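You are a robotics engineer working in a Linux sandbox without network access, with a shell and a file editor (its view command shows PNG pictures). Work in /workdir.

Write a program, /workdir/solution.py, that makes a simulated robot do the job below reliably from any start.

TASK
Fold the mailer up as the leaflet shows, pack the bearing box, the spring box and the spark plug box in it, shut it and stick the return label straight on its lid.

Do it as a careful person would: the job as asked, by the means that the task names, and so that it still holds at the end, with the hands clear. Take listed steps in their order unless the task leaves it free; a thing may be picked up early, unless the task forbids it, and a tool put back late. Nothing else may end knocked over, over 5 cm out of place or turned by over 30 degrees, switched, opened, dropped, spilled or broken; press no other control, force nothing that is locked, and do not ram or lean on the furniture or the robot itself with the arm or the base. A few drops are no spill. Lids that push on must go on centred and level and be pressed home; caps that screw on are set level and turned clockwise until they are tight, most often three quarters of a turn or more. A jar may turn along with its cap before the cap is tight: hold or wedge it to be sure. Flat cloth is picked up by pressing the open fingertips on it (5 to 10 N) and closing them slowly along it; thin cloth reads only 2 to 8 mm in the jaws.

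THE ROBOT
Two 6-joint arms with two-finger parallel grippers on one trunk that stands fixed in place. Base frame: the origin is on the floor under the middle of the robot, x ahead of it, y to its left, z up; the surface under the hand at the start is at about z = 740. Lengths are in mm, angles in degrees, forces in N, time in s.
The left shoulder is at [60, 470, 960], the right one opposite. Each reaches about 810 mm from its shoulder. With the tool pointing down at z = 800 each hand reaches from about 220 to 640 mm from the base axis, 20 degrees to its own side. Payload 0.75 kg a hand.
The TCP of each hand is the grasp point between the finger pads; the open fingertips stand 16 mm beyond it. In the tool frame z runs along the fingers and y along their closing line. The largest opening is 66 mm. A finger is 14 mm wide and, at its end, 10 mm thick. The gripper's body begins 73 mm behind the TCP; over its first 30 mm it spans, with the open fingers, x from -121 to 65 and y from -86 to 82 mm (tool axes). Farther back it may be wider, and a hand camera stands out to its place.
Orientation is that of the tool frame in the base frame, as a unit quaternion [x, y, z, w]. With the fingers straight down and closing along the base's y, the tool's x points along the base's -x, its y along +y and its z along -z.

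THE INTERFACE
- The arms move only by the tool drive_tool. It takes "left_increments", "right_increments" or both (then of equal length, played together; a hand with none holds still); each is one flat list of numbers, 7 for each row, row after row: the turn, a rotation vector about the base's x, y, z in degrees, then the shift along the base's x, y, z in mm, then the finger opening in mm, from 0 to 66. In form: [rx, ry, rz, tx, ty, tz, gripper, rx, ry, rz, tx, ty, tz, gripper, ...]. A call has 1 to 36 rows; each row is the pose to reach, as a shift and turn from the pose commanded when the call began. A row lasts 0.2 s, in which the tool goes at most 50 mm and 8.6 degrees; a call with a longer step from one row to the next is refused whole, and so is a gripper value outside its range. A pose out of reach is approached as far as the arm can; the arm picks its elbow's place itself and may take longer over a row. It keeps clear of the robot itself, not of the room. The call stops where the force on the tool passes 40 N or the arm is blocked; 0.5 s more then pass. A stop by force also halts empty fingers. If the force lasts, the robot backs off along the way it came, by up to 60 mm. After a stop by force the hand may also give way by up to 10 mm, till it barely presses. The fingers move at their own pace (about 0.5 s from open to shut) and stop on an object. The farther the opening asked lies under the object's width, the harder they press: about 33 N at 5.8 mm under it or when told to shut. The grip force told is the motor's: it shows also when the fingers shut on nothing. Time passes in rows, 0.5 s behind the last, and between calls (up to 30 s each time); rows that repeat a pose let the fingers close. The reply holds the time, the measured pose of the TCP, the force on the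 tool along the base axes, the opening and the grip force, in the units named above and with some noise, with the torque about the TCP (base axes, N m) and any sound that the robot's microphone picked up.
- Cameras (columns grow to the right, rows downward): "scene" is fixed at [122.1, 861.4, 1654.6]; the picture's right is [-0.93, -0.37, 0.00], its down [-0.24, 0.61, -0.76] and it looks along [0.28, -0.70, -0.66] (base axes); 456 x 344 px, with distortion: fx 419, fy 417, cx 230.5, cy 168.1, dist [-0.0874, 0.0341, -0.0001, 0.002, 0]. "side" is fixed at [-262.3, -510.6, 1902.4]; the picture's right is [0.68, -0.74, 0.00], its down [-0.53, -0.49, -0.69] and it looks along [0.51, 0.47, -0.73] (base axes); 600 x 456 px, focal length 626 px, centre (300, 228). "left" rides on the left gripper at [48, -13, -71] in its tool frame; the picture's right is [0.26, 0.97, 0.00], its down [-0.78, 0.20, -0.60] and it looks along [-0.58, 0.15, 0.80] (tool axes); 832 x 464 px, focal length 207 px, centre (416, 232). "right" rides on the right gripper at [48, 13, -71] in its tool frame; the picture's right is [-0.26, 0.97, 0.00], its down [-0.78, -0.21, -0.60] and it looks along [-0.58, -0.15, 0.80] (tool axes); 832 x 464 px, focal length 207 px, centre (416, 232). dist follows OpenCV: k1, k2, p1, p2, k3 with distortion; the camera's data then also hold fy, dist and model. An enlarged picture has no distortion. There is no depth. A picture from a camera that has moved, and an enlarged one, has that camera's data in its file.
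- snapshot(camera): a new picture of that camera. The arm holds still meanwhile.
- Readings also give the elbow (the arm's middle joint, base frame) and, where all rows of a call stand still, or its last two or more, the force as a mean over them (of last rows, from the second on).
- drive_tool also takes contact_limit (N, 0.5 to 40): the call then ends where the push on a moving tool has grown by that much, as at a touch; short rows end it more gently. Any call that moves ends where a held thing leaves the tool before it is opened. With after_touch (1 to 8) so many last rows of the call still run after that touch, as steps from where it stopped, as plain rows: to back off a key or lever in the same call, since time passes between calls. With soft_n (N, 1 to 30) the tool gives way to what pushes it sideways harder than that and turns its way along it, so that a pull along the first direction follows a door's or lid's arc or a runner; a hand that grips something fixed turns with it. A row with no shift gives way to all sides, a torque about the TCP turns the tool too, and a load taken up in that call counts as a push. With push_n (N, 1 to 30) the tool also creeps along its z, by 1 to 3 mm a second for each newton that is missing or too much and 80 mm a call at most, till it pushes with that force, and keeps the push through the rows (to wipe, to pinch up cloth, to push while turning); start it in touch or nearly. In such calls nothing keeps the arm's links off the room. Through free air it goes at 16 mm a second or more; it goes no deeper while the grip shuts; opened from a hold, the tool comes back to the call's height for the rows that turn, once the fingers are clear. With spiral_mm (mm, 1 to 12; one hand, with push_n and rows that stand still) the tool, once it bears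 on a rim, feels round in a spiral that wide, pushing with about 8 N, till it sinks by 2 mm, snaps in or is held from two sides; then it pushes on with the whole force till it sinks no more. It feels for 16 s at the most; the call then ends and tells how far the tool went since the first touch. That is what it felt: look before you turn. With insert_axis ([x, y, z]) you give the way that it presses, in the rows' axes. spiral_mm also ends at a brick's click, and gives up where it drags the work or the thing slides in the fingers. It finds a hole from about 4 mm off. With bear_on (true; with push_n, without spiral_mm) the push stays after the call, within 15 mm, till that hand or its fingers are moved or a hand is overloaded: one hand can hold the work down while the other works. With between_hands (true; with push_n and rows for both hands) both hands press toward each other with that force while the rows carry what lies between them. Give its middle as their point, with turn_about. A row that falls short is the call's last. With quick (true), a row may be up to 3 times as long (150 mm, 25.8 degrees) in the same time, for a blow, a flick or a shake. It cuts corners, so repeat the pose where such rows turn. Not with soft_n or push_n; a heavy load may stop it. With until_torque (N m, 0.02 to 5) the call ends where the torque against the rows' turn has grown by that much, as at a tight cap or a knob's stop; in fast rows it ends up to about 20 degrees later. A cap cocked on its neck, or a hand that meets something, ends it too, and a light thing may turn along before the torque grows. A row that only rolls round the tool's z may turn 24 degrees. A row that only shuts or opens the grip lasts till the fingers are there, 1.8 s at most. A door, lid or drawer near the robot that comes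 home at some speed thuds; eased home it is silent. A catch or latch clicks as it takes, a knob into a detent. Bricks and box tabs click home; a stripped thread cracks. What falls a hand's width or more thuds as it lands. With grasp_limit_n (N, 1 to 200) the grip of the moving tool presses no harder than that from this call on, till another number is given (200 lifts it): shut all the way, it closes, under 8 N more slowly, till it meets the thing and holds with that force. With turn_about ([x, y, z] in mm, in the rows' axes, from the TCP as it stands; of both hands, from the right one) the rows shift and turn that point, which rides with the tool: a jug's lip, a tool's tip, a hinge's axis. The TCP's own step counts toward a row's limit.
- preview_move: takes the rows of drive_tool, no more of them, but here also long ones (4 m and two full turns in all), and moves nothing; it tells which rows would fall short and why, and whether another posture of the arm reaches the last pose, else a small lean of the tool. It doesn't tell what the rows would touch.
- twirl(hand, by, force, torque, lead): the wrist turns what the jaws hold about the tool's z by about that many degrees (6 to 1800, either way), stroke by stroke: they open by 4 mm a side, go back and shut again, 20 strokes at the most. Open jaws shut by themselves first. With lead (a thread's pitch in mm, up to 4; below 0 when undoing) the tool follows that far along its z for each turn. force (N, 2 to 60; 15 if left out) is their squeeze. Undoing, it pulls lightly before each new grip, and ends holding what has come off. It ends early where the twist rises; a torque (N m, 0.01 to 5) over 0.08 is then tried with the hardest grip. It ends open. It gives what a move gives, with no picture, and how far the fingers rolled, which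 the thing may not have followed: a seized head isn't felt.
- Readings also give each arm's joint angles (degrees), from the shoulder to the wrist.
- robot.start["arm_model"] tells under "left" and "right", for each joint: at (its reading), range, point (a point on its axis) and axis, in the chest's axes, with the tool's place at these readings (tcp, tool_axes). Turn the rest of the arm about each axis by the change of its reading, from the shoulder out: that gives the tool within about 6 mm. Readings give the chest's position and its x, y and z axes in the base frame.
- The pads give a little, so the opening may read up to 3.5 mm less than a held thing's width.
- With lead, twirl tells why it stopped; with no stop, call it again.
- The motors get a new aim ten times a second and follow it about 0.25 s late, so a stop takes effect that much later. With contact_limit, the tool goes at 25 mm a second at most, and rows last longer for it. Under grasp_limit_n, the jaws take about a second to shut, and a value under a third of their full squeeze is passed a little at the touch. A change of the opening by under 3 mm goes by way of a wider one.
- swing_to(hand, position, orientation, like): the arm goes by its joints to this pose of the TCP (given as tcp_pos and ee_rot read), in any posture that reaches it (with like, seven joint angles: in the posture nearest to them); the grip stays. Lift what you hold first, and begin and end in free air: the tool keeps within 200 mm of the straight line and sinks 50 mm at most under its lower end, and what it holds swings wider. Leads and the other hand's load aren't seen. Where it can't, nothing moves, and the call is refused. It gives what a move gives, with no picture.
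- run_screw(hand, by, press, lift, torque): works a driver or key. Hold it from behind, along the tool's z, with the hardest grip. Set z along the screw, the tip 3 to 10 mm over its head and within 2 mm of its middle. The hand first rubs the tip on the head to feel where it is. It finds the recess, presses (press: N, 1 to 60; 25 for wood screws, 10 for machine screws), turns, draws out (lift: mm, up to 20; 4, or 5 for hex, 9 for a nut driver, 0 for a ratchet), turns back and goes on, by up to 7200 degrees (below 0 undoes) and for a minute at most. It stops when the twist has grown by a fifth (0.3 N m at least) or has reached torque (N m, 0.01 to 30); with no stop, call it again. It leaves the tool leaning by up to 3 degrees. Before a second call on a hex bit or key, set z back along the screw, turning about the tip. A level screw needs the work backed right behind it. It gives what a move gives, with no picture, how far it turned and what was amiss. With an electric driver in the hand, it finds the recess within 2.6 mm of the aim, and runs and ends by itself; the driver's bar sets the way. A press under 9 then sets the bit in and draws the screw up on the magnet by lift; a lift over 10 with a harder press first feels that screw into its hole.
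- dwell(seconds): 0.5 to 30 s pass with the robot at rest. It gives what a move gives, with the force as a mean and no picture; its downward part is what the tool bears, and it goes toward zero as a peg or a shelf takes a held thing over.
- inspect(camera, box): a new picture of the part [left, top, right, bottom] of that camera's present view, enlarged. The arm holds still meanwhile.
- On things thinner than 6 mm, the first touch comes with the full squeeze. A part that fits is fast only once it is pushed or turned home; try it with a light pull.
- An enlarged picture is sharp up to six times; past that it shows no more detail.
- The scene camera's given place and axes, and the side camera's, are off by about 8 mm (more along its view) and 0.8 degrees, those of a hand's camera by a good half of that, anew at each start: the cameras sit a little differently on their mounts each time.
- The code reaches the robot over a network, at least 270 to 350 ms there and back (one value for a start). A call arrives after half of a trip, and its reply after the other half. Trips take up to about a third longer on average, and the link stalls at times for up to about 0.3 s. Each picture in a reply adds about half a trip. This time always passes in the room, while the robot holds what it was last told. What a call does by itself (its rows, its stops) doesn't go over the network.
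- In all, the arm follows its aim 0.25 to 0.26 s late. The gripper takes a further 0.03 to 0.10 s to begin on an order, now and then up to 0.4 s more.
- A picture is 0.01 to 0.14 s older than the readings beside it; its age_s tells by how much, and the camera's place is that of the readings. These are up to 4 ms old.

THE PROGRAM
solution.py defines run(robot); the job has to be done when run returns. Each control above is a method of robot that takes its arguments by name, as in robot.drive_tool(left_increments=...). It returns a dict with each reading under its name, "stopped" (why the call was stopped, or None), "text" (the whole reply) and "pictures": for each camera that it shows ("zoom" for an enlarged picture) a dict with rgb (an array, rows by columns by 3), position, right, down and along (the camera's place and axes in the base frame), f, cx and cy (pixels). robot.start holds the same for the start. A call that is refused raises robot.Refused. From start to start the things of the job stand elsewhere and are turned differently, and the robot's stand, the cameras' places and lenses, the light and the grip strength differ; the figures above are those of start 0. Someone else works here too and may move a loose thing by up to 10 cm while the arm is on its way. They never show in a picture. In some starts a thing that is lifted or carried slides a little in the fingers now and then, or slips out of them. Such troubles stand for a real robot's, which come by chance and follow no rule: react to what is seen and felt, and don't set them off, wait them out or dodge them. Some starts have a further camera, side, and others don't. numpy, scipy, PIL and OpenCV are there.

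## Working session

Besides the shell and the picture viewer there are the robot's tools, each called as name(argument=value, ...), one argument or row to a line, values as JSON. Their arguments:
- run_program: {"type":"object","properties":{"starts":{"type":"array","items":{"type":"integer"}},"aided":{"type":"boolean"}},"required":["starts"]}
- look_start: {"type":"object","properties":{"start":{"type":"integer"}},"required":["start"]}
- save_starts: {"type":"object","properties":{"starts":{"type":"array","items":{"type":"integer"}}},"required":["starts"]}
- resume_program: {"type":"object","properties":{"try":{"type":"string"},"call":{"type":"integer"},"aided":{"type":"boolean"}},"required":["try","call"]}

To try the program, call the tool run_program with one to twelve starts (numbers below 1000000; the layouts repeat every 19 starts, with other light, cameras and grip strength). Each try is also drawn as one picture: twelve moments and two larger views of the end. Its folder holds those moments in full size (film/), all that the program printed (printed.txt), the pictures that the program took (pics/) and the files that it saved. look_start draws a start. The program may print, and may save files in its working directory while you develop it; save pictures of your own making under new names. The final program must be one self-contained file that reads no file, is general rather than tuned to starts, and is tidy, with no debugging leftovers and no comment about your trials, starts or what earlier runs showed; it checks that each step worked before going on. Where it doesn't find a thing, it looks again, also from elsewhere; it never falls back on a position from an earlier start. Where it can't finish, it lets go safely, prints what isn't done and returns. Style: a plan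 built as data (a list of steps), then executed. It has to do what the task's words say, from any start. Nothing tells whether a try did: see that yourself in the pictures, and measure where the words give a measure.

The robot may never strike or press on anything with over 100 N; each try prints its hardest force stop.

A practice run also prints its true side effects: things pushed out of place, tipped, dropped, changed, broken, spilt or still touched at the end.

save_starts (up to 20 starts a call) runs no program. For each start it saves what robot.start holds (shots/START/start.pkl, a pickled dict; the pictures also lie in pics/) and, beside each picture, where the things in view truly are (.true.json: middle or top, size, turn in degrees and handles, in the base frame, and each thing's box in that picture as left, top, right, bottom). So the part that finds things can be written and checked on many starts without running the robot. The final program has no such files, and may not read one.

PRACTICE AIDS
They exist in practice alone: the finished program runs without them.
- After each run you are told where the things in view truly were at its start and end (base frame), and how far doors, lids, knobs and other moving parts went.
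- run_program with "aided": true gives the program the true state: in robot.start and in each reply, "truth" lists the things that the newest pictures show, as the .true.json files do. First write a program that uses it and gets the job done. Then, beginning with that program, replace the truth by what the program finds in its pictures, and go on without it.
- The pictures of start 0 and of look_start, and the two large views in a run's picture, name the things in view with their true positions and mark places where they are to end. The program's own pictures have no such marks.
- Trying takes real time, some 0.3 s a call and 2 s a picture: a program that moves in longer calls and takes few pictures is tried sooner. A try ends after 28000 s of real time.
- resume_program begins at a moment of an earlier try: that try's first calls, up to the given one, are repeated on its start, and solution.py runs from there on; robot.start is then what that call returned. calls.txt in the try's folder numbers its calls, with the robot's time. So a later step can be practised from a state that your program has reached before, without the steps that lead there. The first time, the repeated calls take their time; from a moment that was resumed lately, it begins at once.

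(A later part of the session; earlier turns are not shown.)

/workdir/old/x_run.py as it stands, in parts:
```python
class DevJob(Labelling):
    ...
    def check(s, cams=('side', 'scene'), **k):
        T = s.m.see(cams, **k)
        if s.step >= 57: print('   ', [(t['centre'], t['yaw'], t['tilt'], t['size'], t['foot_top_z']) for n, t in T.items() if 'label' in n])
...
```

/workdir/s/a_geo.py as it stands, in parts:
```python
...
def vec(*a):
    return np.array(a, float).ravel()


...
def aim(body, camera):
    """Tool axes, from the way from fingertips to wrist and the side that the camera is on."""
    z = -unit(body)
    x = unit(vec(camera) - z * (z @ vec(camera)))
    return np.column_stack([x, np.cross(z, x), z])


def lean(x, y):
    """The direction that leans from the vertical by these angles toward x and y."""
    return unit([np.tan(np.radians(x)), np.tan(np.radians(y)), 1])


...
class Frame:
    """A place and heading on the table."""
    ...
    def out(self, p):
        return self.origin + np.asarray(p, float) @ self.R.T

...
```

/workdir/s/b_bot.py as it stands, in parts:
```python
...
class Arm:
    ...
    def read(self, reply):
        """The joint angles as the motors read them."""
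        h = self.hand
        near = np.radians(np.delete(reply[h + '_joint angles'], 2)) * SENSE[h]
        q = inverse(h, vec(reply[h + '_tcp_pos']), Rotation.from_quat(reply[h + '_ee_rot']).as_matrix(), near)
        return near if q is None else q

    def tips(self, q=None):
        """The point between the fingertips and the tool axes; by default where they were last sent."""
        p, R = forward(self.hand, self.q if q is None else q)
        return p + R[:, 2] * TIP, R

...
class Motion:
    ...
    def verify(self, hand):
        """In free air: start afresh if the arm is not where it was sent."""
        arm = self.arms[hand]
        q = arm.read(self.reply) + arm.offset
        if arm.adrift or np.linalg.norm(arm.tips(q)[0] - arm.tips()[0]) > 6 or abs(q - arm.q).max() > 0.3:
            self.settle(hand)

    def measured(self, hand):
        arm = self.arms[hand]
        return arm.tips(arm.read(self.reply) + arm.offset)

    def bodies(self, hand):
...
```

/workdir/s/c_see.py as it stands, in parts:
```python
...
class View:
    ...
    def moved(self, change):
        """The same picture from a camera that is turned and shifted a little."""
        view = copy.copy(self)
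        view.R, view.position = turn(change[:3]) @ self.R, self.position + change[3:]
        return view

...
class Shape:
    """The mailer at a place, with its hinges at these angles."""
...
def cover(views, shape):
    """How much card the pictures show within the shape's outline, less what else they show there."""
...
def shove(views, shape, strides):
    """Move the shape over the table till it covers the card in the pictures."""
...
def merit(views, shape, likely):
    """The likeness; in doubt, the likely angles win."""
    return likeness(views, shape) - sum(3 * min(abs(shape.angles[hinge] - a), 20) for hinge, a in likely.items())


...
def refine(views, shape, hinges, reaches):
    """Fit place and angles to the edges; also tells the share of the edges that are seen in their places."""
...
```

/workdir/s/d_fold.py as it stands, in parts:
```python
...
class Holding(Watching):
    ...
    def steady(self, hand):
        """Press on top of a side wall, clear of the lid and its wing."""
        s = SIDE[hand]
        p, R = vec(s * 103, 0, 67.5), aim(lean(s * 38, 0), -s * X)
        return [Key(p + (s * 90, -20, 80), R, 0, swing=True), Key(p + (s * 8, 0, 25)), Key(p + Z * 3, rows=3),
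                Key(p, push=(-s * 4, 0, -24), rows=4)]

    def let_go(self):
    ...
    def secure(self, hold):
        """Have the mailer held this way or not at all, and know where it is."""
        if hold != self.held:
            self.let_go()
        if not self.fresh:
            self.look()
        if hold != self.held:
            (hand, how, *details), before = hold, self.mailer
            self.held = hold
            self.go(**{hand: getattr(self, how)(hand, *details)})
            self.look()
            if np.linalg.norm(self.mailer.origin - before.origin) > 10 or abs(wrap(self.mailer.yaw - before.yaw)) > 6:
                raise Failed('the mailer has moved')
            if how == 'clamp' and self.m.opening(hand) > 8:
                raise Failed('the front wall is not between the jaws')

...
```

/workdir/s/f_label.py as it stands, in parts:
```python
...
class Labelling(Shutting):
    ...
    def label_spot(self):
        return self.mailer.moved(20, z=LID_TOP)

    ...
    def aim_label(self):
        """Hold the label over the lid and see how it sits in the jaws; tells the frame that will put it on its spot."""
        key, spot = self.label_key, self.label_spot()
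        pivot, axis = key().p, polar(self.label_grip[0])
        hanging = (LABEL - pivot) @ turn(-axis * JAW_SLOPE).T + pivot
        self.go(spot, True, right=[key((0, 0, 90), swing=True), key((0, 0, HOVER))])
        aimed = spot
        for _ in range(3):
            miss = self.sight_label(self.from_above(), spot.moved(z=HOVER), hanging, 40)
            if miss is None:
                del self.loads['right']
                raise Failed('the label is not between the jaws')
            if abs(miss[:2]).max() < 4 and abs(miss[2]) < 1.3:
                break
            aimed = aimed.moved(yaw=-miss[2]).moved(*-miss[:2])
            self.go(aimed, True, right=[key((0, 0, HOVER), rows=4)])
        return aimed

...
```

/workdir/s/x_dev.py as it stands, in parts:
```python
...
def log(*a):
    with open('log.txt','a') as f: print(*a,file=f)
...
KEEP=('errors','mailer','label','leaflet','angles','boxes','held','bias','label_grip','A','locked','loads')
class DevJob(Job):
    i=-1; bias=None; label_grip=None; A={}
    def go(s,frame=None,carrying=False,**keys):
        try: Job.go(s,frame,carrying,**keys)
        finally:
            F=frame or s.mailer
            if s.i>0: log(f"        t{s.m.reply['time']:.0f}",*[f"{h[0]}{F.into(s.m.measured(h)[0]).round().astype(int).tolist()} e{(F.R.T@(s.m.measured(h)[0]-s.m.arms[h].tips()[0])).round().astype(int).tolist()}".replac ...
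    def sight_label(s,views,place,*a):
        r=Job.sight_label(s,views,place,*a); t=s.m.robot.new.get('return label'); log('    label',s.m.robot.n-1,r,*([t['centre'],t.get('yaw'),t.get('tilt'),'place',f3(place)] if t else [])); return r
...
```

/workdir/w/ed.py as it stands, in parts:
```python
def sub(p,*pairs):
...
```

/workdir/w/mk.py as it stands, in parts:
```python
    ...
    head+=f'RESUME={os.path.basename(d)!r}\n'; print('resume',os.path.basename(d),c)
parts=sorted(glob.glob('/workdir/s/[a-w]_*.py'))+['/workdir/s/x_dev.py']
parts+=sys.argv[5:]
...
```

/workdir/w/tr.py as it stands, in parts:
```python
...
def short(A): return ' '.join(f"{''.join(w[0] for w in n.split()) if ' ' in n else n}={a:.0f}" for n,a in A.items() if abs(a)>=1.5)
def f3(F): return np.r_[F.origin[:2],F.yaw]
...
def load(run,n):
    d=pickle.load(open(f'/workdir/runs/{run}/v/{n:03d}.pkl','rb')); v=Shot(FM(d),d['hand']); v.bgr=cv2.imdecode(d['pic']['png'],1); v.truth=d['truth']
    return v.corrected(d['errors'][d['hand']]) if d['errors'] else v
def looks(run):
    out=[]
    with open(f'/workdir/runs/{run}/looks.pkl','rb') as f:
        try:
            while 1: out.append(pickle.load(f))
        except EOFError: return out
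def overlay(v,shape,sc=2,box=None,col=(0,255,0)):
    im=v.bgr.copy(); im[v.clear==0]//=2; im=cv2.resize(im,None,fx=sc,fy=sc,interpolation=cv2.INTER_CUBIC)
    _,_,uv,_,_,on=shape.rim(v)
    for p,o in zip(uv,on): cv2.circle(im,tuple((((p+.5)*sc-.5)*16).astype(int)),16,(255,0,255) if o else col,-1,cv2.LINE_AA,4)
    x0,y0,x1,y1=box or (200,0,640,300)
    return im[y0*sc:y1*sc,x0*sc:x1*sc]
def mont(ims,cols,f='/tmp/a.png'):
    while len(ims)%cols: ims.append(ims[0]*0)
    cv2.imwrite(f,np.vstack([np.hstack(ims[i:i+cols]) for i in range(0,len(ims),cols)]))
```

```bash
cd /workdir; cat s/c_see.py
```

```text
# ---------------------------------------------------------------- seeing

PLATFORM = block((-150, 178), (-620, 620), (770, 835))
TABLE_TOP = block((290, 680), (-480, 520), [TABLE])
ARM_ERRORS = vec([1.5] * 6 + [0.45] * 3 + [3] * 3 + [0.5])


def ramp(x, low, high):
    """From -1 at low to 1 at high."""
    return np.clip((2 * x - low - high) / (high - low), -1, 1)


def polygon(uv):
    return (np.clip(uv, -2e4, 2e4) * 16).round().astype(np.int32)


class View:
    """A picture, its camera's true place as far as that is known, and how like each kind of thing its pixels are."""

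    def __init__(self, picture, hiding):
        self.R = np.column_stack([picture['right'], picture['down'], picture['along']])
        self.position, self.f, self.centre = vec(picture['position']), picture['f'], vec(picture['cx'], picture['cy']) - 0.5
        raw, self.swell = picture['rgb'].astype(np.float32), 0.0
        self.clear = cv2.erode(1 - self.silhouette(hiding, raw), np.ones((9, 9), np.uint8))
        on_table = self.silhouette([TABLE_TOP], raw)
        grey = self.table_colour(raw[on_table * self.clear > 0] if (on_table * self.clear).sum() > 999 else raw.reshape(-1, 3))
        rgb = raw * (grey.mean() / grey).astype(np.float32)
        self.card = np.sqrt(np.maximum(rgb[..., 0] - 0.7 * np.maximum(rgb[..., 2], 2 * rgb[..., 2] - 160), 0) + 10)
        red, green, blue = cv2.split(cv2.GaussianBlur(rgb, (0, 0), 0.7))
        total = red + green + blue + 20
        warm, leafy = (red - blue) / total, (2 * green - red - blue) / total
        glaring = np.minimum(ramp(raw[..., :2].min(2), 215, 240), ramp(raw[..., 1] - raw[..., 2], 15, 35))
        like = {'mailer': np.minimum(ramp(warm, 0.04, 0.1), ramp(leafy, 0.11, 0.07)),
                'bearing box': ramp(warm, -0.07, -0.14),
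                'spring box': np.minimum(ramp(leafy, 0.05, 0.11), ramp(warm, 0.1, 0.06)),
                'spark plug box': np.maximum(np.minimum(ramp(leafy, 0.055, 0.1), ramp(warm, 0.06, 0.11)), glaring),
                'paper': np.minimum(ramp(total / grey.sum(), 1.7, 2.2), ramp(abs(warm), 0.09, 0.05))}
        like['card, not floor'] = np.minimum(like['mailer'], 0.2 + 0.8 * on_table.astype(np.float32))
        self.like = {thing: image * self.clear for thing, image in like.items()}

    @staticmethod
    def table_colour(pixels):
        """The table is darker than anything on it."""
        total = pixels.sum(1)
        return np.median(pixels[total <= np.percentile(total, 15) * 1.5], axis=0) + 1

    def moved(self, change):
        """The same picture from a camera that is turned and shifted a little."""
        view = copy.copy(self)
        view.R, view.position = turn(change[:3]) @ self.R, self.position + change[3:]
        return view

    def depth(self, points):
        return (points - self.position) @ self.R[:, 2]

    def project(self, points):
        local = (points - self.position) @ self.R
        return local[..., :2] / np.maximum(local[..., 2:], 1) * self.f + self.centre

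    def outline(self, corners):
        """The outline in the picture of a convex body, as far as it lies before the camera."""
        depth = self.depth(corners) - 5
        ahead, behind, a, b = corners[depth > 0], corners[depth <= 0], depth[depth > 0], depth[depth <= 0]
        cut = ahead[:, None] + (behind - ahead[:, None]) * (a[:, None] / (a[:, None] - b))[..., None]
        return cv2.convexHull(polygon(self.project(np.vstack([ahead, cut.reshape(-1, 3)])))) if len(ahead) else None

    def silhouette(self, bodies, image):
        """Ones where these convex bodies stand in the picture."""
        mask = np.zeros(image.shape[:2], np.uint8)
        for outline in map(self.outline, bodies):
            if outline is not None:
                cv2.fillConvexPoly(mask, outline, 1, shift=4)
        return mask

    def sample(self, image, uv):
        return cv2.remap(image, uv.astype(np.float32), None, cv2.INTER_LINEAR)


def plan_view(views, thing, z, corner, cells, cell):
    """How like the thing each spot of the level z looks, from -1 to 1; columns run along x and rows along y."""
    x, y = np.meshgrid(*(c + np.arange(n) * cell for c, n in zip(corner, cells)))
    pixels = [view.project(np.dstack([x, y, x * 0 + z])) for view in views]
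    seen = sum(view.sample(view.like[thing], uv) for view, uv in zip(views, pixels))
    return (seen / (0.2 + sum(view.sample(view.clear, uv) for view, uv in zip(views, pixels)))).astype(np.float32)


def search(views, thing, z, inside, outside, region, yaws, cell=4):
    """Where on the level z a flat shape fits best, and how well (up to 1).

    The thing is to be seen within the outlines `inside`, and not in the rest of those `outside`.
    """
    size = int(np.linalg.norm(np.vstack(outside)[:, :2], axis=1).max() / cell) + 2
    (x0, x1), (y0, y1) = region
    plan = plan_view(views, thing, z, vec(x0, y0) - size * cell, vec(x1 - x0, y1 - y0) // cell + 2 * size + 1, cell)
    best = None, -1
    for yaw in yaws:
        shape = np.zeros((2 * size + 1,) * 2, np.float32)
        for value, outlines in ((-1, outside), (1, inside)):
            for outline in outlines:
                cv2.fillPoly(shape, [polygon((outline @ turn(Z * yaw).T)[:, :2] / cell + size)], value, shift=4)
        shape /= np.where(shape > 0, (shape > 0).sum(), (shape < 0).sum()) * 2
        _, score, _, (column, row) = cv2.minMaxLoc(cv2.matchTemplate(plan, shape, cv2.TM_CCORR))
        if score > best[1]:
            best = Frame(x0 + column * cell, y0 + row * cell, yaw), score
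    return best


def measure(views, thing, body, place):
    """Fit the outline of a convex body that lies near this place; also tells the share of its outline that is seen."""
    for reach in (12, 8, 5, 4):
        edges, steps = [], np.linspace(-reach, reach, 25)
        for view in views:
            ring = ConvexHull(view.project(place.out(body))).vertices
            points = np.vstack([np.linspace(a, b, 13)[1:-1] for a, b in zip(body[ring], body[np.roll(ring, -1)])])
            uv = view.project(place.out(points))
            ahead = np.repeat(uv[1::11] - uv[::11], 11, 0)
            normal = ahead[:, ::-1] * (1, -1) / np.linalg.norm(ahead, axis=1, keepdims=True)
            seen = view.sample(view.like[thing], uv[:, None] + normal[:, None] * steps[:, None])
            found = (seen[:, :6].mean(1) > 0.3) & (seen[:, -3:].mean(1) < -0.3)
            edges.append((points, uv + normal * seen.mean(1)[:, None] * reach, normal, found))

        def errors(x):
            return np.concatenate([(((view.project(place.moved(*x[:3]).out(points)) - uv) * normal).sum(1) + x[3]) * found
                                   for view, (points, uv, normal, found) in zip(views, edges)] + [x * (0.02, 0.02, 0.02, 0.3)])
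        fit = least_squares(errors, np.zeros(4), loss='cauchy', f_scale=reach / 6)
        place = place.moved(*fit.x[:3])
    return place, np.mean((abs(fit.fun[:-4]) < 2) & np.concatenate([e[-1] for e in edges]))


def rectangle(length, width):
    return np.array([(x * length / 2, y * width / 2, 0) for x, y in ((-1, -1), (1, -1), (1, 1), (-1, 1))])


def grown(outline, margin):
    """A convex outline round this one, about `margin` away."""
    points = (outline[:, None] + np.array([polar(a) for a in range(0, 360, 30)]) * margin).reshape(-1, 3)
    return points[ConvexHull(points[:, :2]).vertices]


def make_rim():
    """Samples along all panels' edges: their panel, place, outward direction, and the hinge that they lie on, or 0."""
    rim = []
    for i, (*_, outline) in enumerate(PANELS.values()):
        for a, b in zip(outline, np.roll(outline, -1, 0)):
            out, n = unit(np.cross(b - a, Z)), int(np.linalg.norm(b - a) / 6)
            for p in (a + (b - a) * (k + 0.5) / n for k in range(n)):
                beyond = panel_at(p[:2] + out[:2] * 1.5)
                rim.append((i, p, out, max(i, beyond) if beyond >= 0 else 0))
    return [np.array(column) for column in zip(*rim)]


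def panel_at(xy):
    column, row = np.moveaxis(np.clip(xy + 300.5, 0, 599).astype(int), -1, 0)
    return BLANK[row, column]


OUTLINES = [outline for *_, outline in PANELS.values()]
BLANK = np.full((600, 600), -1, np.int16)
for number, panel_outline in enumerate(OUTLINES):
    cv2.fillPoly(BLANK, [polygon(panel_outline[:, :2] + 300)], number, shift=4)
RIM_PANEL, RIM_POINT, RIM_OUT, RIM_HINGE = make_rim()


class Shape:
    """The mailer at a place, with its hinges at these angles."""

    def __init__(self, place, angles):
        placed = fold_up(angles).values()
        self.place, self.angles = place, angles
        self.R, self.shift = place.R @ np.array([R for R, _ in placed]), place.out([t for _, t in placed])

    def points(self, panels, flat):
        return np.einsum('nij,nj->ni', self.R[panels], flat) + self.shift[panels]

    def eyes(self, view):
        """The camera's place in each panel's flat frame."""
        return np.einsum('ki,kij->kj', view.position - self.shift, self.R)

    def cast(self, view, points):
        """How far beyond each point the line of sight to it first meets the mailer."""
        eyes, rays = self.eyes(view)[:, None], (points - view.position) @ self.R
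        part = (CARD / 2 - eyes[..., 2]) / (rays[..., 2] + 1e-9)
        met = panel_at(eyes[..., :2] + rays[..., :2] * part[..., None]) == np.arange(len(PANELS))[:, None]
        return (np.where(met & (part > 0), part, np.inf).min(0) - 1) * np.linalg.norm(rays[0], axis=1)

    def rim(self, view):
        """The edges in sight: panel, flat place, pixel, outward direction there, length, and whether card lies beyond."""
        sight = self.eyes(view)[RIM_PANEL] - RIM_POINT
        inside, bent = sight[:, 2] > 0, np.array([bend_of(name, self.angles) > 25 for name in PANELS])
        cut_shows = ((sight * RIM_OUT).sum(1) > 0) & ((self.R[RIM_PANEL, 2] * RIM_OUT).sum(1) > 0.4) & (RIM_HINGE == 0)
        flat = RIM_POINT + np.outer((inside ^ cut_shows) - 0.5, Z * CARD)
        points = self.points(RIM_PANEL, flat)
        uv = view.project(points)
        seen = ((RIM_HINGE == 0) | (bent[RIM_HINGE] & ~inside)) & (view.sample(view.clear, uv[None])[0] > 0)
        seen[seen] = self.cast(view, self.points(RIM_PANEL, RIM_POINT + RIM_OUT)[seen]) > -2.5
        panels, flat, uv, out = RIM_PANEL[seen], flat[seen], uv[seen], RIM_OUT[seen]
        ahead = view.project(self.points(panels, flat + np.cross(Z, out))) - uv
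        length = np.linalg.norm(ahead, axis=1) + 1e-9
        normal = ahead[:, ::-1] * (-1, 1) * ((inside[seen] * 2 - 1) / length)[:, None]
        depth = view.depth(points[seen])[:, None]
        beyond = view.position + np.column_stack([(uv + normal * 4 - view.centre) / view.f, np.ones(len(uv))]) * depth @ view.R.T
        return panels, flat, uv, normal, length, np.isfinite(self.cast(view, beyond))


def contrast(view, uv, normal, on_card, reach):
    """How strongly the picture shows an edge at each step along these normals; edges before other card are fainter."""
    steps = np.linspace(-reach, reach, 25)
    image = view.card if reach < 8 else cv2.blur(view.card, (int(reach / 8) * 2 + 1,) * 2)
    at, across = uv[:, None] + normal[:, None] * steps[:, None], normal[:, None] * max(0.9, reach / 10)
    drop = sum(view.sample(image, at + aside - across) - view.sample(image, at + aside + across)
               for aside in np.multiply.outer((-1.2, 0, 1.2), normal[:, None, ::-1] * (1, -1))) / 3
    return steps, np.where(on_card[:, None], 2.2 * abs(drop), drop) * view.sample(view.clear, at)


def find_edges(view, shape, reach):
    """For edges of the shape: panel, flat place, where the picture shows them, their normal there, and a weight."""
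    panels, flat, uv, normal, length, on_card = shape.rim(view)
    if not len(uv):
        return panels, flat, uv, normal, length
    steps, drop = contrast(view, uv, normal, on_card, reach)
    k = (drop * np.exp(-0.7 * (steps / reach) ** 2))[:, 1:-1].argmax(1) + 1
    a, b, c = (drop[np.arange(len(k)), k + i] for i in (-1, 0, 1))
    offset = steps[k] + np.clip((a - c) / np.minimum(a - 2 * b + c, -1e-6), -1, 1) * reach / 24
    weight = np.clip(b / 1.5 - 0.2, 0, 1) * np.minimum(length, 1) * np.where(on_card, 0.4, 1)
    return panels, flat, uv + normal * offset[:, None], normal, weight


def align(model, sigma, reaches):
    """Fit a model's numbers, zero with these deviations, to the edges. The model gives a shape and views for them.

    Returns the numbers, how uncertain they remain, and for each view the share of edges that it shows in their places.
    """
    x = np.zeros(len(sigma))
    for reach in reaches:
        shape, views = model(x)
        edges = [find_edges(view, shape, reach) for view in views]

        def errors(x):
            shape, views = model(x)
            return np.concatenate([((view.project(shape.points(panels, flat)) - uv) * normal).sum(1) + view.swell
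                                   for view, (panels, flat, uv, normal, _) in zip(views, edges)])
        error, weight, scale = errors(x), np.concatenate([e[-1] for e in edges]), max(0.5, reach / 4)
        slope = np.column_stack([(errors(x + d) - error) / 0.01 for d in np.eye(len(x)) * 0.01])
        step = x * 0
        for _ in range(5):
            weighted = slope.T * (weight / 6 / (scale ** 2 + (error + slope @ step) ** 2))
            spread = np.linalg.inv(weighted @ slope + np.diag(sigma ** -2.0))
            step = -spread @ (weighted @ error + x / sigma ** 2)
        x = x + step
    hits = np.split((abs(errors(x)) < 1) & (weight > 0), np.cumsum([len(e[-1]) for e in edges])[:-1])
    return x, np.sqrt(np.diag(spread)), np.array([(h.sum() + 5) / (len(h) + 10) for h in hits])


def cover(views, shape):
    """How much card the pictures show within the shape's outline, less what else they show there."""
    total = 0
    for view in views:
        mask = np.zeros_like(view.clear)
        for outline, R, shift in zip(OUTLINES, shape.R, shape.shift):
            cv2.fillPoly(mask, [polygon(view.project(outline @ R.T + shift))], 1, shift=4)
        total += cv2.mean(view.like['card, not floor'], mask)[0] * cv2.countNonZero(mask)
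    return total


def likeness(views, shape):
    """The cover, and what the pictures show of the shape's edges."""
    total = cover(views, shape)
    for view in views:
        _, _, uv, normal, length, on_card = shape.rim(view)
        if len(uv):
            steps, drop = contrast(view, uv, normal, on_card, 2.5)
            crowd = np.maximum(np.exp(-cdist(uv, uv, 'sqeuclidean') / 18) @ length / 1.25, 1)
            total += 30 * (np.clip((drop * (1 - (steps / 4) ** 2)).max(1) / 1.2, 0, 1) - 0.5) @ (length / crowd)
    return total


def shove(views, shape, strides):
    """Move the shape over the table till it covers the card in the pictures."""
    best = cover(views, shape)
    for stride in strides:
        for _ in range(12):
            tries = [Shape(shape.place.moved(*step), shape.angles) for step in np.vstack([np.eye(3), -np.eye(3)]) * stride * (1, 1, 0.4)]
            covers = [cover(views, other) for other in tries]
            if max(covers) <= best:
                break
            shape, best = tries[np.argmax(covers)], max(covers)
    return shape


def merit(views, shape, likely):
    """The likeness; in doubt, the likely angles win."""
    return likeness(views, shape) - sum(3 * min(abs(shape.angles[hinge] - a), 20) for hinge, a in likely.items())


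def swivel(views, shape, hinge, likely):
    """Turn one hinge to the angle that the pictures bear out best."""
    angles = shape.angles[hinge], *np.arange(-20 * ('ear' in hinge), 94 if hinge.endswith(('outer', 'inner')) else 126, 4.0)
    return max((Shape(shape.place, {**shape.angles, hinge: a}) for a in angles), key=lambda other: merit(views, other, likely))


def refine(views, shape, hinges, reaches):
    """Fit place and angles to the edges; also tells the share of the edges that are seen in their places."""
    def model(x):
        move, bend, cameras = np.split(x, (3, 3 + len(HINGES)))
        angles = {hinge: shape.angles[hinge] + a for hinge, a in zip(HINGES, bend)}
        return Shape(shape.place.moved(*move), angles), list(map(View.moved, views, cameras.reshape(-1, 6)))
    play = [8 if hinge in hinges else 3 if abs(shape.angles[hinge]) > 3 else 0.3 for hinge in HINGES]
    x, _, hits = align(model, np.r_[8, 8, 3, play, ([0.12] * 3 + [0.6] * 3) * len(views)], reaches)
    return model(x)[0], hits.mean()


def follow(views, shape, bends, doubtful):
    """The mailer as it is now, from how it was and how it may have been bent. Doubtful hinges may be at any angle."""
    fits = []
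    for guess in ({}, bends)[:1 + bool(bends)]:
        fit = refine(views, shove(views, Shape(shape.place, {**shape.angles, **guess}), (20, 6)), bends, (10, 7, 5, 3))[0]
        for hinge in doubtful:
            fit = swivel(views, fit, hinge, bends)
        fits.append(refine(views, fit, bends, (5, 3, 2, 2)))
    return max(fits, key=lambda fit: merit(views, fit[0], bends))


class Shot(View):
    """A hand camera's picture, with the robot's own parts left out."""

    def __init__(self, motion, hand):
        super().__init__(motion.robot.snapshot(camera=hand)['pictures'][hand],
                         motion.bodies(hand)[:2] + motion.bodies(OTHER[hand]) + [PLATFORM])
        self.hand, self.q = hand, motion.arms[hand].read(motion.reply)
        p, R = forward(hand, self.q)
        self.mount = R.T @ self.R, (self.position - p) @ R

    def corrected(self, errors):
        """The picture's true place, given the errors of the joints (6) and of the camera's mount (6), and its blur."""
        view, (p, R) = copy.copy(self), forward(self.hand, self.q + np.radians(errors[:6]))
        view.R, view.position = R @ turn(errors[6:9]) @ self.mount[0], p + R @ (self.mount[1] + errors[9:12])
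        view.swell = errors[12]
        return view


def calibrate(shots):
    """From many pictures of the flat blank: its place, and the errors of both arms and their cameras."""
    rough, score = search(shots, 'mailer', TABLE, OUTLINES, [grown(outline, 30) for outline in OUTLINES],
                          ((180, 600), (-280, 250)), range(0, 360, 5), 8)

    def model(x):
        errors = dict(zip(HANDS, x[3:].reshape(2, -1)))
        return Shape(rough.moved(*x[:3]), {}), [shot.corrected(errors[shot.hand]) for shot in shots]
    x, _, hits = align(model, np.r_[30, 30, 8, ARM_ERRORS, ARM_ERRORS], (40, 28, 20, 14, 10, 7, 5, 3, 2, 2))
    if score < 0.3 or np.median(hits) < 0.7:
        raise Failed('the flat mailer is not to be seen')
    return rough.moved(*x[:3]), dict(zip(HANDS, x[3:].reshape(2, -1)))
```

```bash
cd /workdir; grep -h UNSEEN runs/07[03]_*/log.txt | cut -c1-170; grep -l UNSEEN runs/07[03]_*/log.txt; cat w/t9.py; cat w/tr.py
```

```text
    look[129, 130] UNSEEN [370.3  67.8 -92.5] front=90 back=87 lo=90 li=90 lfe=90 lbe=90 ro=90 ri=90 rfe=90 rbe=90  ERR [-0.2 -1.3 -0.7] back=-4
    look[132, 133] UNSEEN [368.6  20.1 -93.7] front=90 back=86 lo=90 li=90 lfe=90 lbe=90 ro=90 ri=90 rfe=90 rbe=90  ERR [-0.  -1.6 -0.8] back=-4
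    look[122, 123] UNSEEN [369.9  79.5 -92.5] front=90 back=87 lo=90 li=90 lfe=90 lbe=90 ro=90 ri=90 rfe=90 rbe=90  ERR [ 0.4 -0.1 -0.4] back=-4
runs/073_start41/log.txt
runs/073_start43/log.txt
runs/073_start44/log.txt
# batch: t9.py tag run... ; env PATCH=file to exec after the sources; only looks with bends unless ALL=1
import os
exec(open('/workdir/w/tr.py').read())
if os.environ.get('PATCH'): exec(open(os.environ['PATCH']).read())
def tied(A):
    A=dict(A)
    for h in HANDS:
        t=A.pop(h+' top',None)
        if t is not None and h+' inner' in A: A[h+' inner']=(t+A[h+' inner'])/2
    return A
only=os.environ.get('ONLY','')
for run in sys.argv[1:]:
    for L in looks(run):
        if L['pose'] is None or not (L['bends'] or os.environ.get('ALL')) or not any(only in b for b in L['doubtful'] or ['']): continue
        V=[load(run,n) for n in L['pics']]; t=time.time()
        bends={k:v for k,v in L['bends'].items() if k in HINGES}; doubt=[k for k in L['doubtful'] if k in HINGES]
        S,seen=follow(V,Shape(Frame(*L['before'][0]),tied(L['before'][1])),bends,doubt); T=tied(L['angles'])
        e=f3(S.place)-L['pose']; e[2]=wrap(e[2]); E={n:S.angles[n]-a for n,a in T.items()}
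        print(run,L['step'],L['pics'],f'{seen:.2f}',e,'|',*[f"{d}: {S.angles[d]:.0f}/{T.get(d,np.nan):.0f}" for d in doubt],'|',short({n:d for n,d in E.items() if abs(d)>5}),f'{time.time()-t:.0f}s',flush=True)
import glob,pickle,sys,time
for f in sorted(glob.glob('/workdir/s/[a-w]_*.py')): exec(open(f).read())
np.set_printoptions(precision=1, suppress=True, linewidth=200)
def short(A): return ' '.join(f"{''.join(w[0] for w in n.split()) if ' ' in n else n}={a:.0f}" for n,a in A.items() if abs(a)>=1.5)
def f3(F): return np.r_[F.origin[:2],F.yaw]
class FM(Motion):
    def __init__(s,d):
        s.arms={h:Arm(h) for h in HANDS}; s.reply=d['reply']; s.robot=s; s.d=d
    def snapshot(s,camera): p=dict(s.d['pic']); p['rgb']=cv2.imdecode(p['png'],1)[:,:,::-1]; return {'pictures':{camera:p}}
def load(run,n):
    d=pickle.load(open(f'/workdir/runs/{run}/v/{n:03d}.pkl','rb')); v=Shot(FM(d),d['hand']); v.bgr=cv2.imdecode(d['pic']['png'],1); v.truth=d['truth']
    return v.corrected(d['errors'][d['hand']]) if d['errors'] else v
def looks(run):
    out=[]
    with open(f'/workdir/runs/{run}/looks.pkl','rb') as f:
        try:
            while 1: out.append(pickle.load(f))
        except EOFError: return out
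def overlay(v,shape,sc=2,box=None,col=(0,255,0)):
    im=v.bgr.copy(); im[v.clear==0]//=2; im=cv2.resize(im,None,fx=sc,fy=sc,interpolation=cv2.INTER_CUBIC)
    _,_,uv,_,_,on=shape.rim(v)
    for p,o in zip(uv,on): cv2.circle(im,tuple((((p+.5)*sc-.5)*16).astype(int)),16,(255,0,255) if o else col,-1,cv2.LINE_AA,4)
    x0,y0,x1,y1=box or (200,0,640,300)
    return im[y0*sc:y1*sc,x0*sc:x1*sc]
def mont(ims,cols,f='/tmp/a.png'):
    while len(ims)%cols: ims.append(ims[0]*0)
    cv2.imwrite(f,np.vstack([np.hstack(ims[i:i+cols]) for i in range(0,len(ims),cols)]))
```

```bash
cd /workdir; cat > /tmp/q.py <<'E'
exec(open('/workdir/w/tr.py').read())
ims=[]
for run in sorted(glob.glob('/workdir/runs/073_*')):
    run=run.split('/')[-1]; out=[]
    for L in looks(run):
        if L['step'] in (30,31,32,33,34) and len(L['pics'])>1:
            V=[load(run,n) for n in L['pics']]
            A={k:v for k,v in L['got'][1].items()}
            S,seen=refine(V,Shape(Frame(*L['got'][0]),A),{},(5,3,2,2))
            out.append(f"{L['step']}:{seen:.2f}")
            if run[-2:] in('41','43') and L['step']==31 and L['held'] and not L['bends'] and len(ims)<4 and seen<.6: ims+=[overlay(v,S,2,(230,0,630,330)) for v in V]
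    print(run,*out,flush=True)
mont(ims,2)
E
timeout 550 python3 /tmp/q.py
```

```text
073_start38 30:0.72 31:0.71 31:0.80 31:0.82 32:0.75 32:0.87 32:0.85 33:0.71 33:0.79 33:0.80 34:0.82
073_start41 30:0.72 31:0.69 31:0.84 31:0.79 31:0.80 32:0.85 32:0.86 33:0.78 33:0.82 33:0.79 34:0.83
073_start43 30:0.74 31:0.75 31:0.83 31:0.73 31:0.80 32:0.87 32:0.87 33:0.80 33:0.85 33:0.84 34:0.81
073_start44 30:0.75 31:0.75 31:0.86 31:0.77 31:0.80 32:0.86 32:0.84 33:0.76 33:0.81 33:0.78 34:0.86
073_start46 30:0.76 31:0.75 31:0.84 31:0.83 32:0.77 32:0.87 32:0.86 33:0.77 33:0.82 33:0.82 34:0.88 34:0.88 34:0.89 34:0.89
073_start47 30:0.75 31:0.73 31:0.82 31:0.85 32:0.78 32:0.82 32:0.85 33:0.78 33:0.83 33:0.78 34:0.81
073_start50 30:0.68 31:0.66 31:0.81 31:0.81 32:0.71 32:0.85 32:0.87 33:0.74 33:0.82 33:0.81 34:0.79
073_start52 30:0.74 30:0.78 31:0.77 31:0.85 31:0.80 32:0.78 32:0.86 32:0.85 33:0.77 33:0.82 33:0.82 34:0.84
073_start53 30:0.73 31:0.75 31:0.85 31:0.83 32:0.78 32:0.85 32:0.84 33:0.78 33:0.84 33:0.83 34:0.79
073_start54 30:0.74 31:0.76 31:0.87 31:0.86 32:0.77 32:0.86 32:0.84 33:0.77 33:0.81 33:0.81 34:0.82
073_start55 30:0.72 31:0.73 31:0.81 31:0.83 32:0.75 32:0.87 32:0.87 33:0.76 33:0.85 33:0.84 34:0.83
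073_start56 30:0.76 31:0.77 31:0.82 31:0.79 32:0.77 32:0.85 32:0.82 33:0.78 33:0.82 33:0.78 34:0.78Traceback (most recent call last):
  File "/tmp/q.py", line 13, in <module>
    mont(ims,2)
    ~~~~^^^^^^^
  File "<string>", line 27, in mont
    return _nx.concatenate(arrs, 0, dtype=dtype, casting=casting)
           ~~~~~~~~~~~~~~~^^^^^^^^^^^^^^^^^^^^^^^^^^^^^^^^^^^^^^^
ValueError: need at least one array to concatenate
```

```bash
cd /workdir; cat > /tmp/q.py <<'E'
exec(open('/workdir/w/tr.py').read())
ims=[]
for run,p in (('073_start41',129),('073_start43',132),('073_start44',122)):
    for L in looks(run):
        if L['pics'][0]==p:
            V=[load(run,n) for n in L['pics']]
            S0=Shape(Frame(*L['before'][0]),L['before'][1])
            S1=shove(V,S0,(20,6)); S2,s2=refine(V,S1,{},(10,7,5,3)); S3,s3=refine(V,S2,{},(5,3,2,2))
            print(run,L['step'],L['bends'],f3(S0.place),f3(S1.place),f3(S2.place),s2,f3(S3.place),s3,short(S3.angles),cover(V,S0),cover(V,S1))
            S4,s4=refine(V,refine(V,S0,{},(10,7,5,3))[0],{},(5,3,2,2)); print('  no shove',f3(S4.place),s4,merit(V,S4,{}),merit(V,S3,{}))
            if len(ims)<4: ims+=[overlay(v,S1,2,(230,0,630,330)) for v in V]
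mont(ims,2)
E
timeout 550 python3 /tmp/q.py
```

```text
073_start41 31 {'right wing': 92, 'lid': 2} [370.3  67.8 -92.5] [381.6 187.1 -97.3] [383.4 177.7 -98.2] 0.29021180262451074 [383.4 175.1 -98. ] 0.41546840958605663 front=90 back=86 lo=90 li=90 lfe=90 lbe=90 ro=91 ri=90 rfe=90 rbe=90 -3747.3497707620263 1650.8341518216766
  no shove [371.   69.6 -91.8] 0.7856804949053857 -1320.1996955014044 1952.2272481410077
073_start43 31 {'right wing': 92, 'lid': 2} [368.6  20.1 -93.7] [373.8  99.9 -96.1] [375.8  93.7 -95.6] 0.24358536140734666 [374.9  91.8 -95. ] 0.30016181229773464 front=91 back=86 lo=89 li=90 lfe=90 lbe=90 ro=89 ri=90 rfe=90 rbe=90 -1083.843217554233 3118.3582987708505
  no shove [369.   21.4 -93. ] 0.7314520402755696 1406.9137740167857 2923.160964994736
073_start44 31 {'right wing': 92, 'lid': 2} [369.9  79.5 -92.5] [372.7 125.4 -95.7] [373.5 130.1 -94.3] 0.3048780487804878 [372.  132.  -92.9] 0.44144844870797684 front=91 back=90 lo=90 li=90 lfe=90 lbe=90 ro=88 ri=90 rfe=90 rbe=90 -2769.058381457348 2045.6946534407325
  no shove [369.8  81.3 -92.2] 0.771686662702438 -124.16473722895694 2388.722456863277
```

View /tmp/a.png

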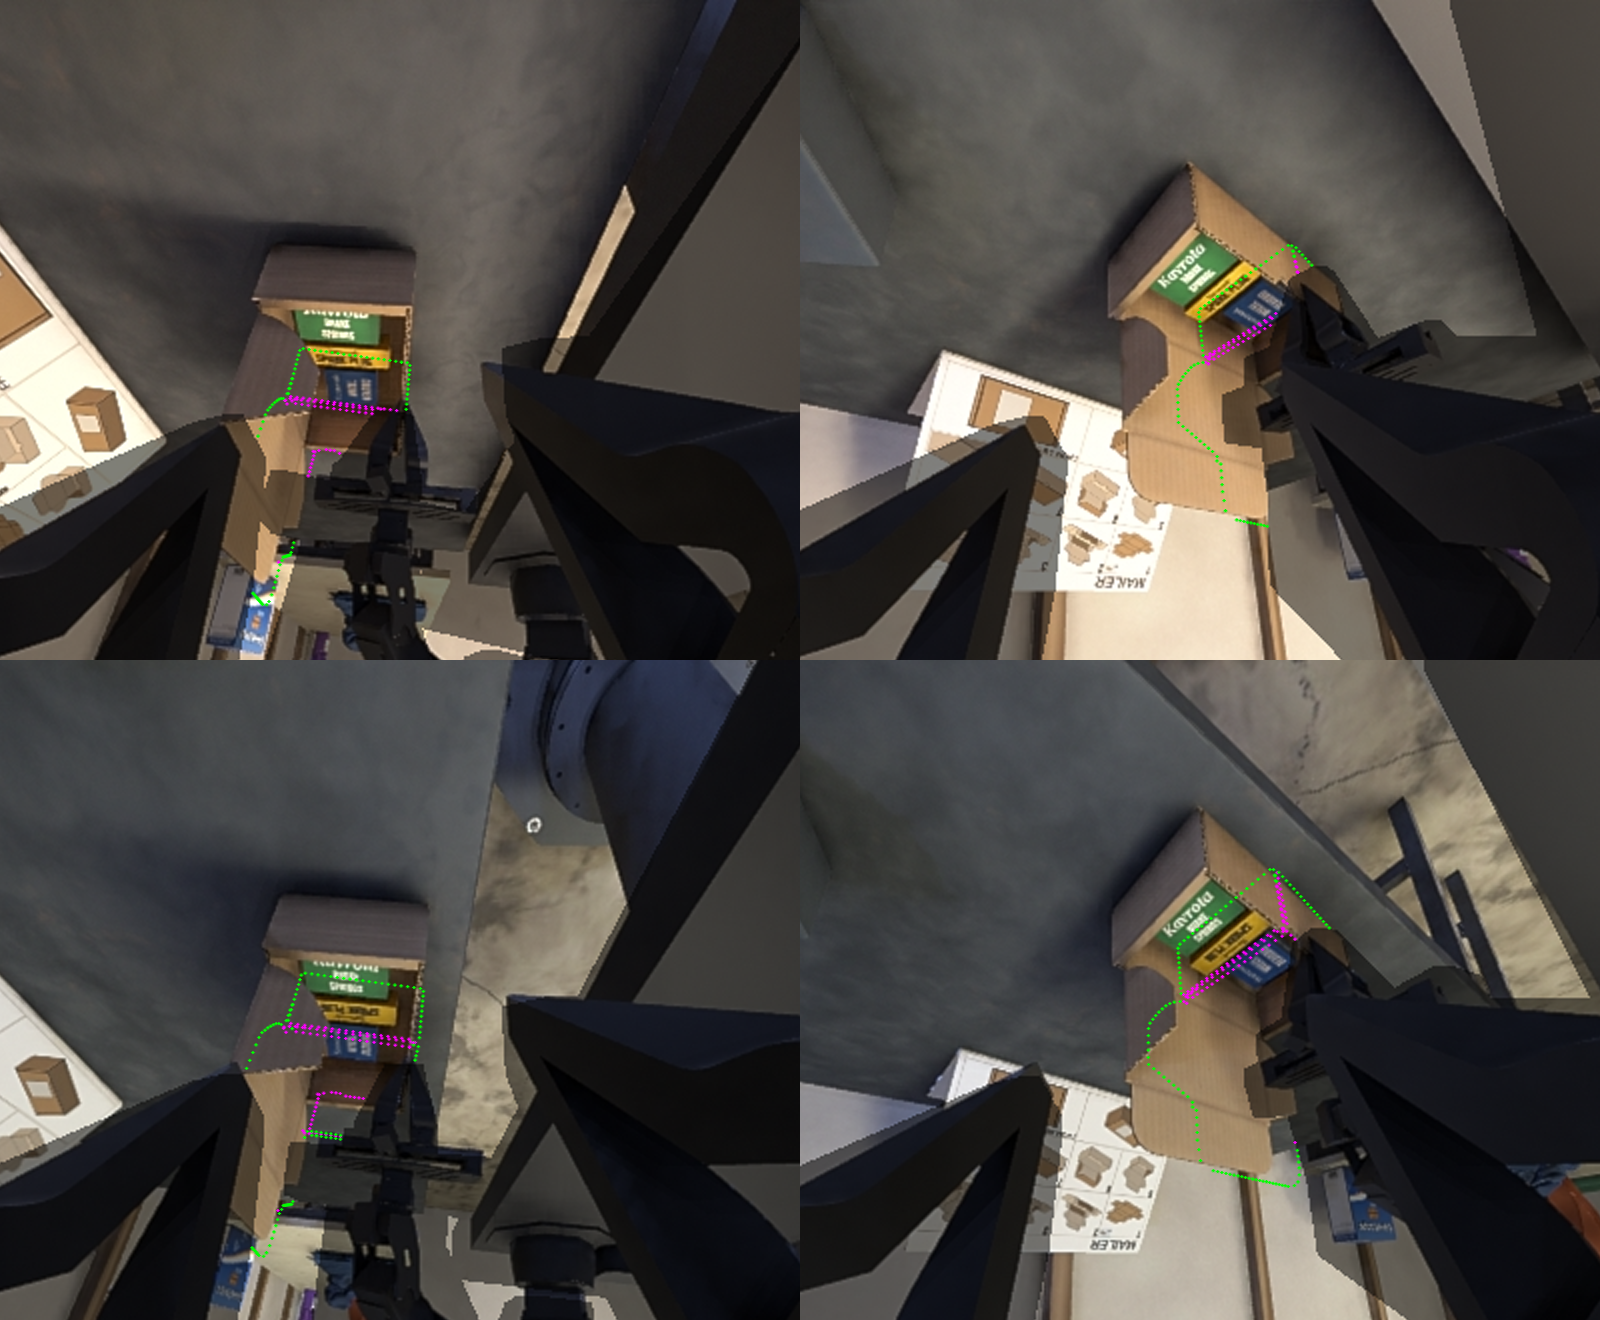

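```bash
cd /workdir; cp -r s old/s_073
cat w/ed.py; grep -n "class Frame" -A28 s/a_geo.py
python3 - <<'E'
exec(open('w/ed.py').read())
sub('c_see.py', "        fit = refine(views, shove(views, Shape(shape.place, {**shape.angles, **guess}), (20, 6)), bends, (10, 7, 5, 3))[0]\n",
"""        unmoved = Shape(shape.place, {**shape.angles, **guess})
        fit = max((refine(views, start, bends, (10, 7, 5, 3)) for start in (shove(views, unmoved, (20, 6)), unmoved)),
                  key=lambda rough: rough[1])[0]
""")
E
(ALL=1 python3 w/t9.py 073_start41 > /tmp/o41.txt 2>&1 &) ; (ALL=1 python3 w/t9.py 073_start43 > /tmp/o43.txt 2>&1 &); sleep 1
```

```text
def sub(p,*pairs):
    p='/workdir/s/'+p; s=open(p).read()
    for a,b in zip(pairs[::2],pairs[1::2]):
        if isinstance(a,tuple):
            i=s.index(a[0]); j=s.index(a[1],i) if a[1] else len(s); s=s[:i]+b+s[j:]
        else:
            assert a in s,a; s=s.replace(a,b)
    open(p,'w').write(s)
75:class Frame:
76-    """A place and heading on the table."""
77-
78-    def __init__(self, x=0, y=0, yaw=0, z=TABLE):
79-        self.origin, self.yaw, self.R = vec(x, y, z), yaw, turn(Z * yaw)
80-
81-    def out(self, p):
82-        return self.origin + np.asarray(p, float) @ self.R.T
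83-
84-    def into(self, p):
85-        return (np.asarray(p, float) - self.origin) @ self.R
86-
87-    def moved(self, x=0, y=0, yaw=0, z=0):
88-        """The frame that lies at this place and heading in this one."""
89-        x, y, z = self.out((x, y, z))
90-        return Frame(x, y, self.yaw + yaw, z)
91-
92-
93-WORLD = Frame(z=0)
94-
95-
96-# ---------------------------------------------------------------- the arms
97-
98-TIP, FINGER, FLANK = 16.0, 9.0, 0.27
99-SHOULDER = {'left': vec(60, 470, 960), 'right': vec(60, -470, 960)}
100-SENSE = {'left': vec(-1, 1, 1, -1, 1, -1), 'right': np.ones(6)}
101-UPPER_ARM, FOREARM, HAND = vec(59.55, 0, 300), 300.0, 199.8
102-Q_MIN = np.radians([-175, -104, 2, -175, -105, -175])
103-Q_MAX = np.radians([175, 70, 178, 175, 126, 175])
```

```bash
cd /workdir; python3 - <<'E'
exec(open('w/ed.py').read())
sub('d_fold.py', "vec(s * 103, 0, 67.5), aim(lean(s * 38, 0), -s * X)", "vec(s * 101, 0, 68), aim(lean(s * 38, 0), -s * X)",
"""        if hold != self.held:
            self.let_go()
        if not self.fresh:""","""        if hold != self.held or hold and self.m.astray(hold[0]) > 8:
            self.let_go()
        if not self.fresh:""")
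sub('b_bot.py', """        q = arm.read(self.reply) + arm.offset
        if arm.adrift or np.linalg.norm(arm.tips(q)[0] - arm.tips()[0]) > 6 or abs(q - arm.q).max() > 0.3:
""","""        if arm.adrift or self.astray(hand) > 6 or abs(arm.read(self.reply) + arm.offset - arm.q).max() > 0.3:
""", """    def measured(self, hand):
        arm = self.arms[hand]
        return arm.tips(arm.read(self.reply) + arm.offset)
""","""    def astray(self, hand):
        \"\"\"How far the fingertips are from where they were sent.\"\"\"
        arm = self.arms[hand]
        return np.linalg.norm(arm.tips(arm.read(self.reply) + arm.offset)[0] - arm.tips()[0])
""")
sub('f_label.py', """        \"\"\"Hold the label over the lid and see how it sits in the jaws; tells the frame that will put it on its spot.\"\"\"
        key, spot = self.label_key, self.label_spot()
""","""        \"\"\"Hold the label over the lid and see how it sits in the jaws; tells the frame that will put it on its spot.

        Gripped aslant, the label turns and creeps a little as it flattens out.
        \"\"\"
        key, spot = self.label_key, self.label_spot().moved(y=-2, yaw=2)
""")
sub('x_dev.py',"class DevJob(Job):","Motion.measured=lambda m,h: m.arms[h].tips(m.arms[h].read(m.reply)+m.arms[h].offset)\nclass DevJob(Job):")
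E
grep -n "measured" s/*.py | cut -c1-140
# distribution of holder errors in 073 per step
python3 - <<'E'
import glob,re,collections,numpy as np
D=collections.defaultdict(list)
hold={5:'r',6:'r',8:'l',9:'l',10:'r',11:'r',12:'r',13:'l',14:'l',15:'l',16:'l',17:'r',18:'r',19:'r',20:'r',21:'r',22:'r',23:'r',24:'l',25:'l',26:'l',27:'l'}
for f in glob.glob('/workdir/runs/073_*/log.txt'):
    st=0;last={}
    for l in open(f):
        if l.startswith('=='): st=int(l.split()[1])
        for h,e in re.findall(r'([lr])\[[^\]]*\] e\[([^\]]*)\]',l):
            if hold.get(st)==h: last[st]=np.linalg.norm(eval(e))
    for s,v in last.items(): D[s].append(round(v))
for s in sorted(D): print(s,D[s])
E
```

```text
s/x_dev.py:45:Motion.measured=lambda m,h: m.arms[h].tips(m.arms[h].read(m.reply)+m.arms[h].offset)
s/x_dev.py:52:            if s.i>0: log(f"        t{s.m.reply['time']:.0f}",*[f"{h[0]}{F.into(s.m.measured(h)[0]).round().astype(int).tolist
s/x_dev.py:74:        print(tag,' '.join(f"{''.join(w[0] for w in n.split())}={a:.1f}" for n,a in sorted(A.items()) if any(w in n for w in o
s/x_dry.py:97:    def measured(s,h): return s.arms[h].tips()
5 [1, 2, 2, 4, 1, 1, 2, 2, 3, 2, 1, 1]
6 [1, 2, 2, 4, 1, 1, 2, 2, 2, 1, 1, 1]
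8 [2, 1, 1, 1, 2, 2, 1, 2, 1, 2, 0, 1]
9 [2, 1, 1, 1, 2, 0, 1, 1, 1, 2, 0, 1]
10 [1, 2, 2, 2, 1, 1, 1, 1, 1, 1, 2, 1]
11 [1, 2, 1, 2, 1, 2, 1, 1, 1, 1, 1, 1]
12 [1, 2, 1, 1, 2, 1, 0, 1, 1, 2, 2, 2]
13 [1, 2, 1, 1, 2, 1, 1, 2, 2, 0, 1, 1]
16 [2, 1, 1]
17 [1, 2, 0, 0, 2, 2, 0, 1, 2, 1, 1, 2]
21 [2, 2, 1, 2, 3, 3, 2, 2, 2, 2, 3, 4]
22 [2, 2, 2, 2, 2, 4, 2, 3, 2, 2, 3, 4]
23 [2, 2, 2, 2, 2, 3, 2, 3, 2, 1, 2, 3]
25 [2, 2, 2, 2, 1, 2, 1, 1, 1, 3, 2, 2]
26 [2, 1, 2, 2, 2, 3, 1, 2, 1, 3, 2, 2]
27 [2, 2, 2, 2, 1, 2, 1, 1, 2, 3, 2, 2]
```

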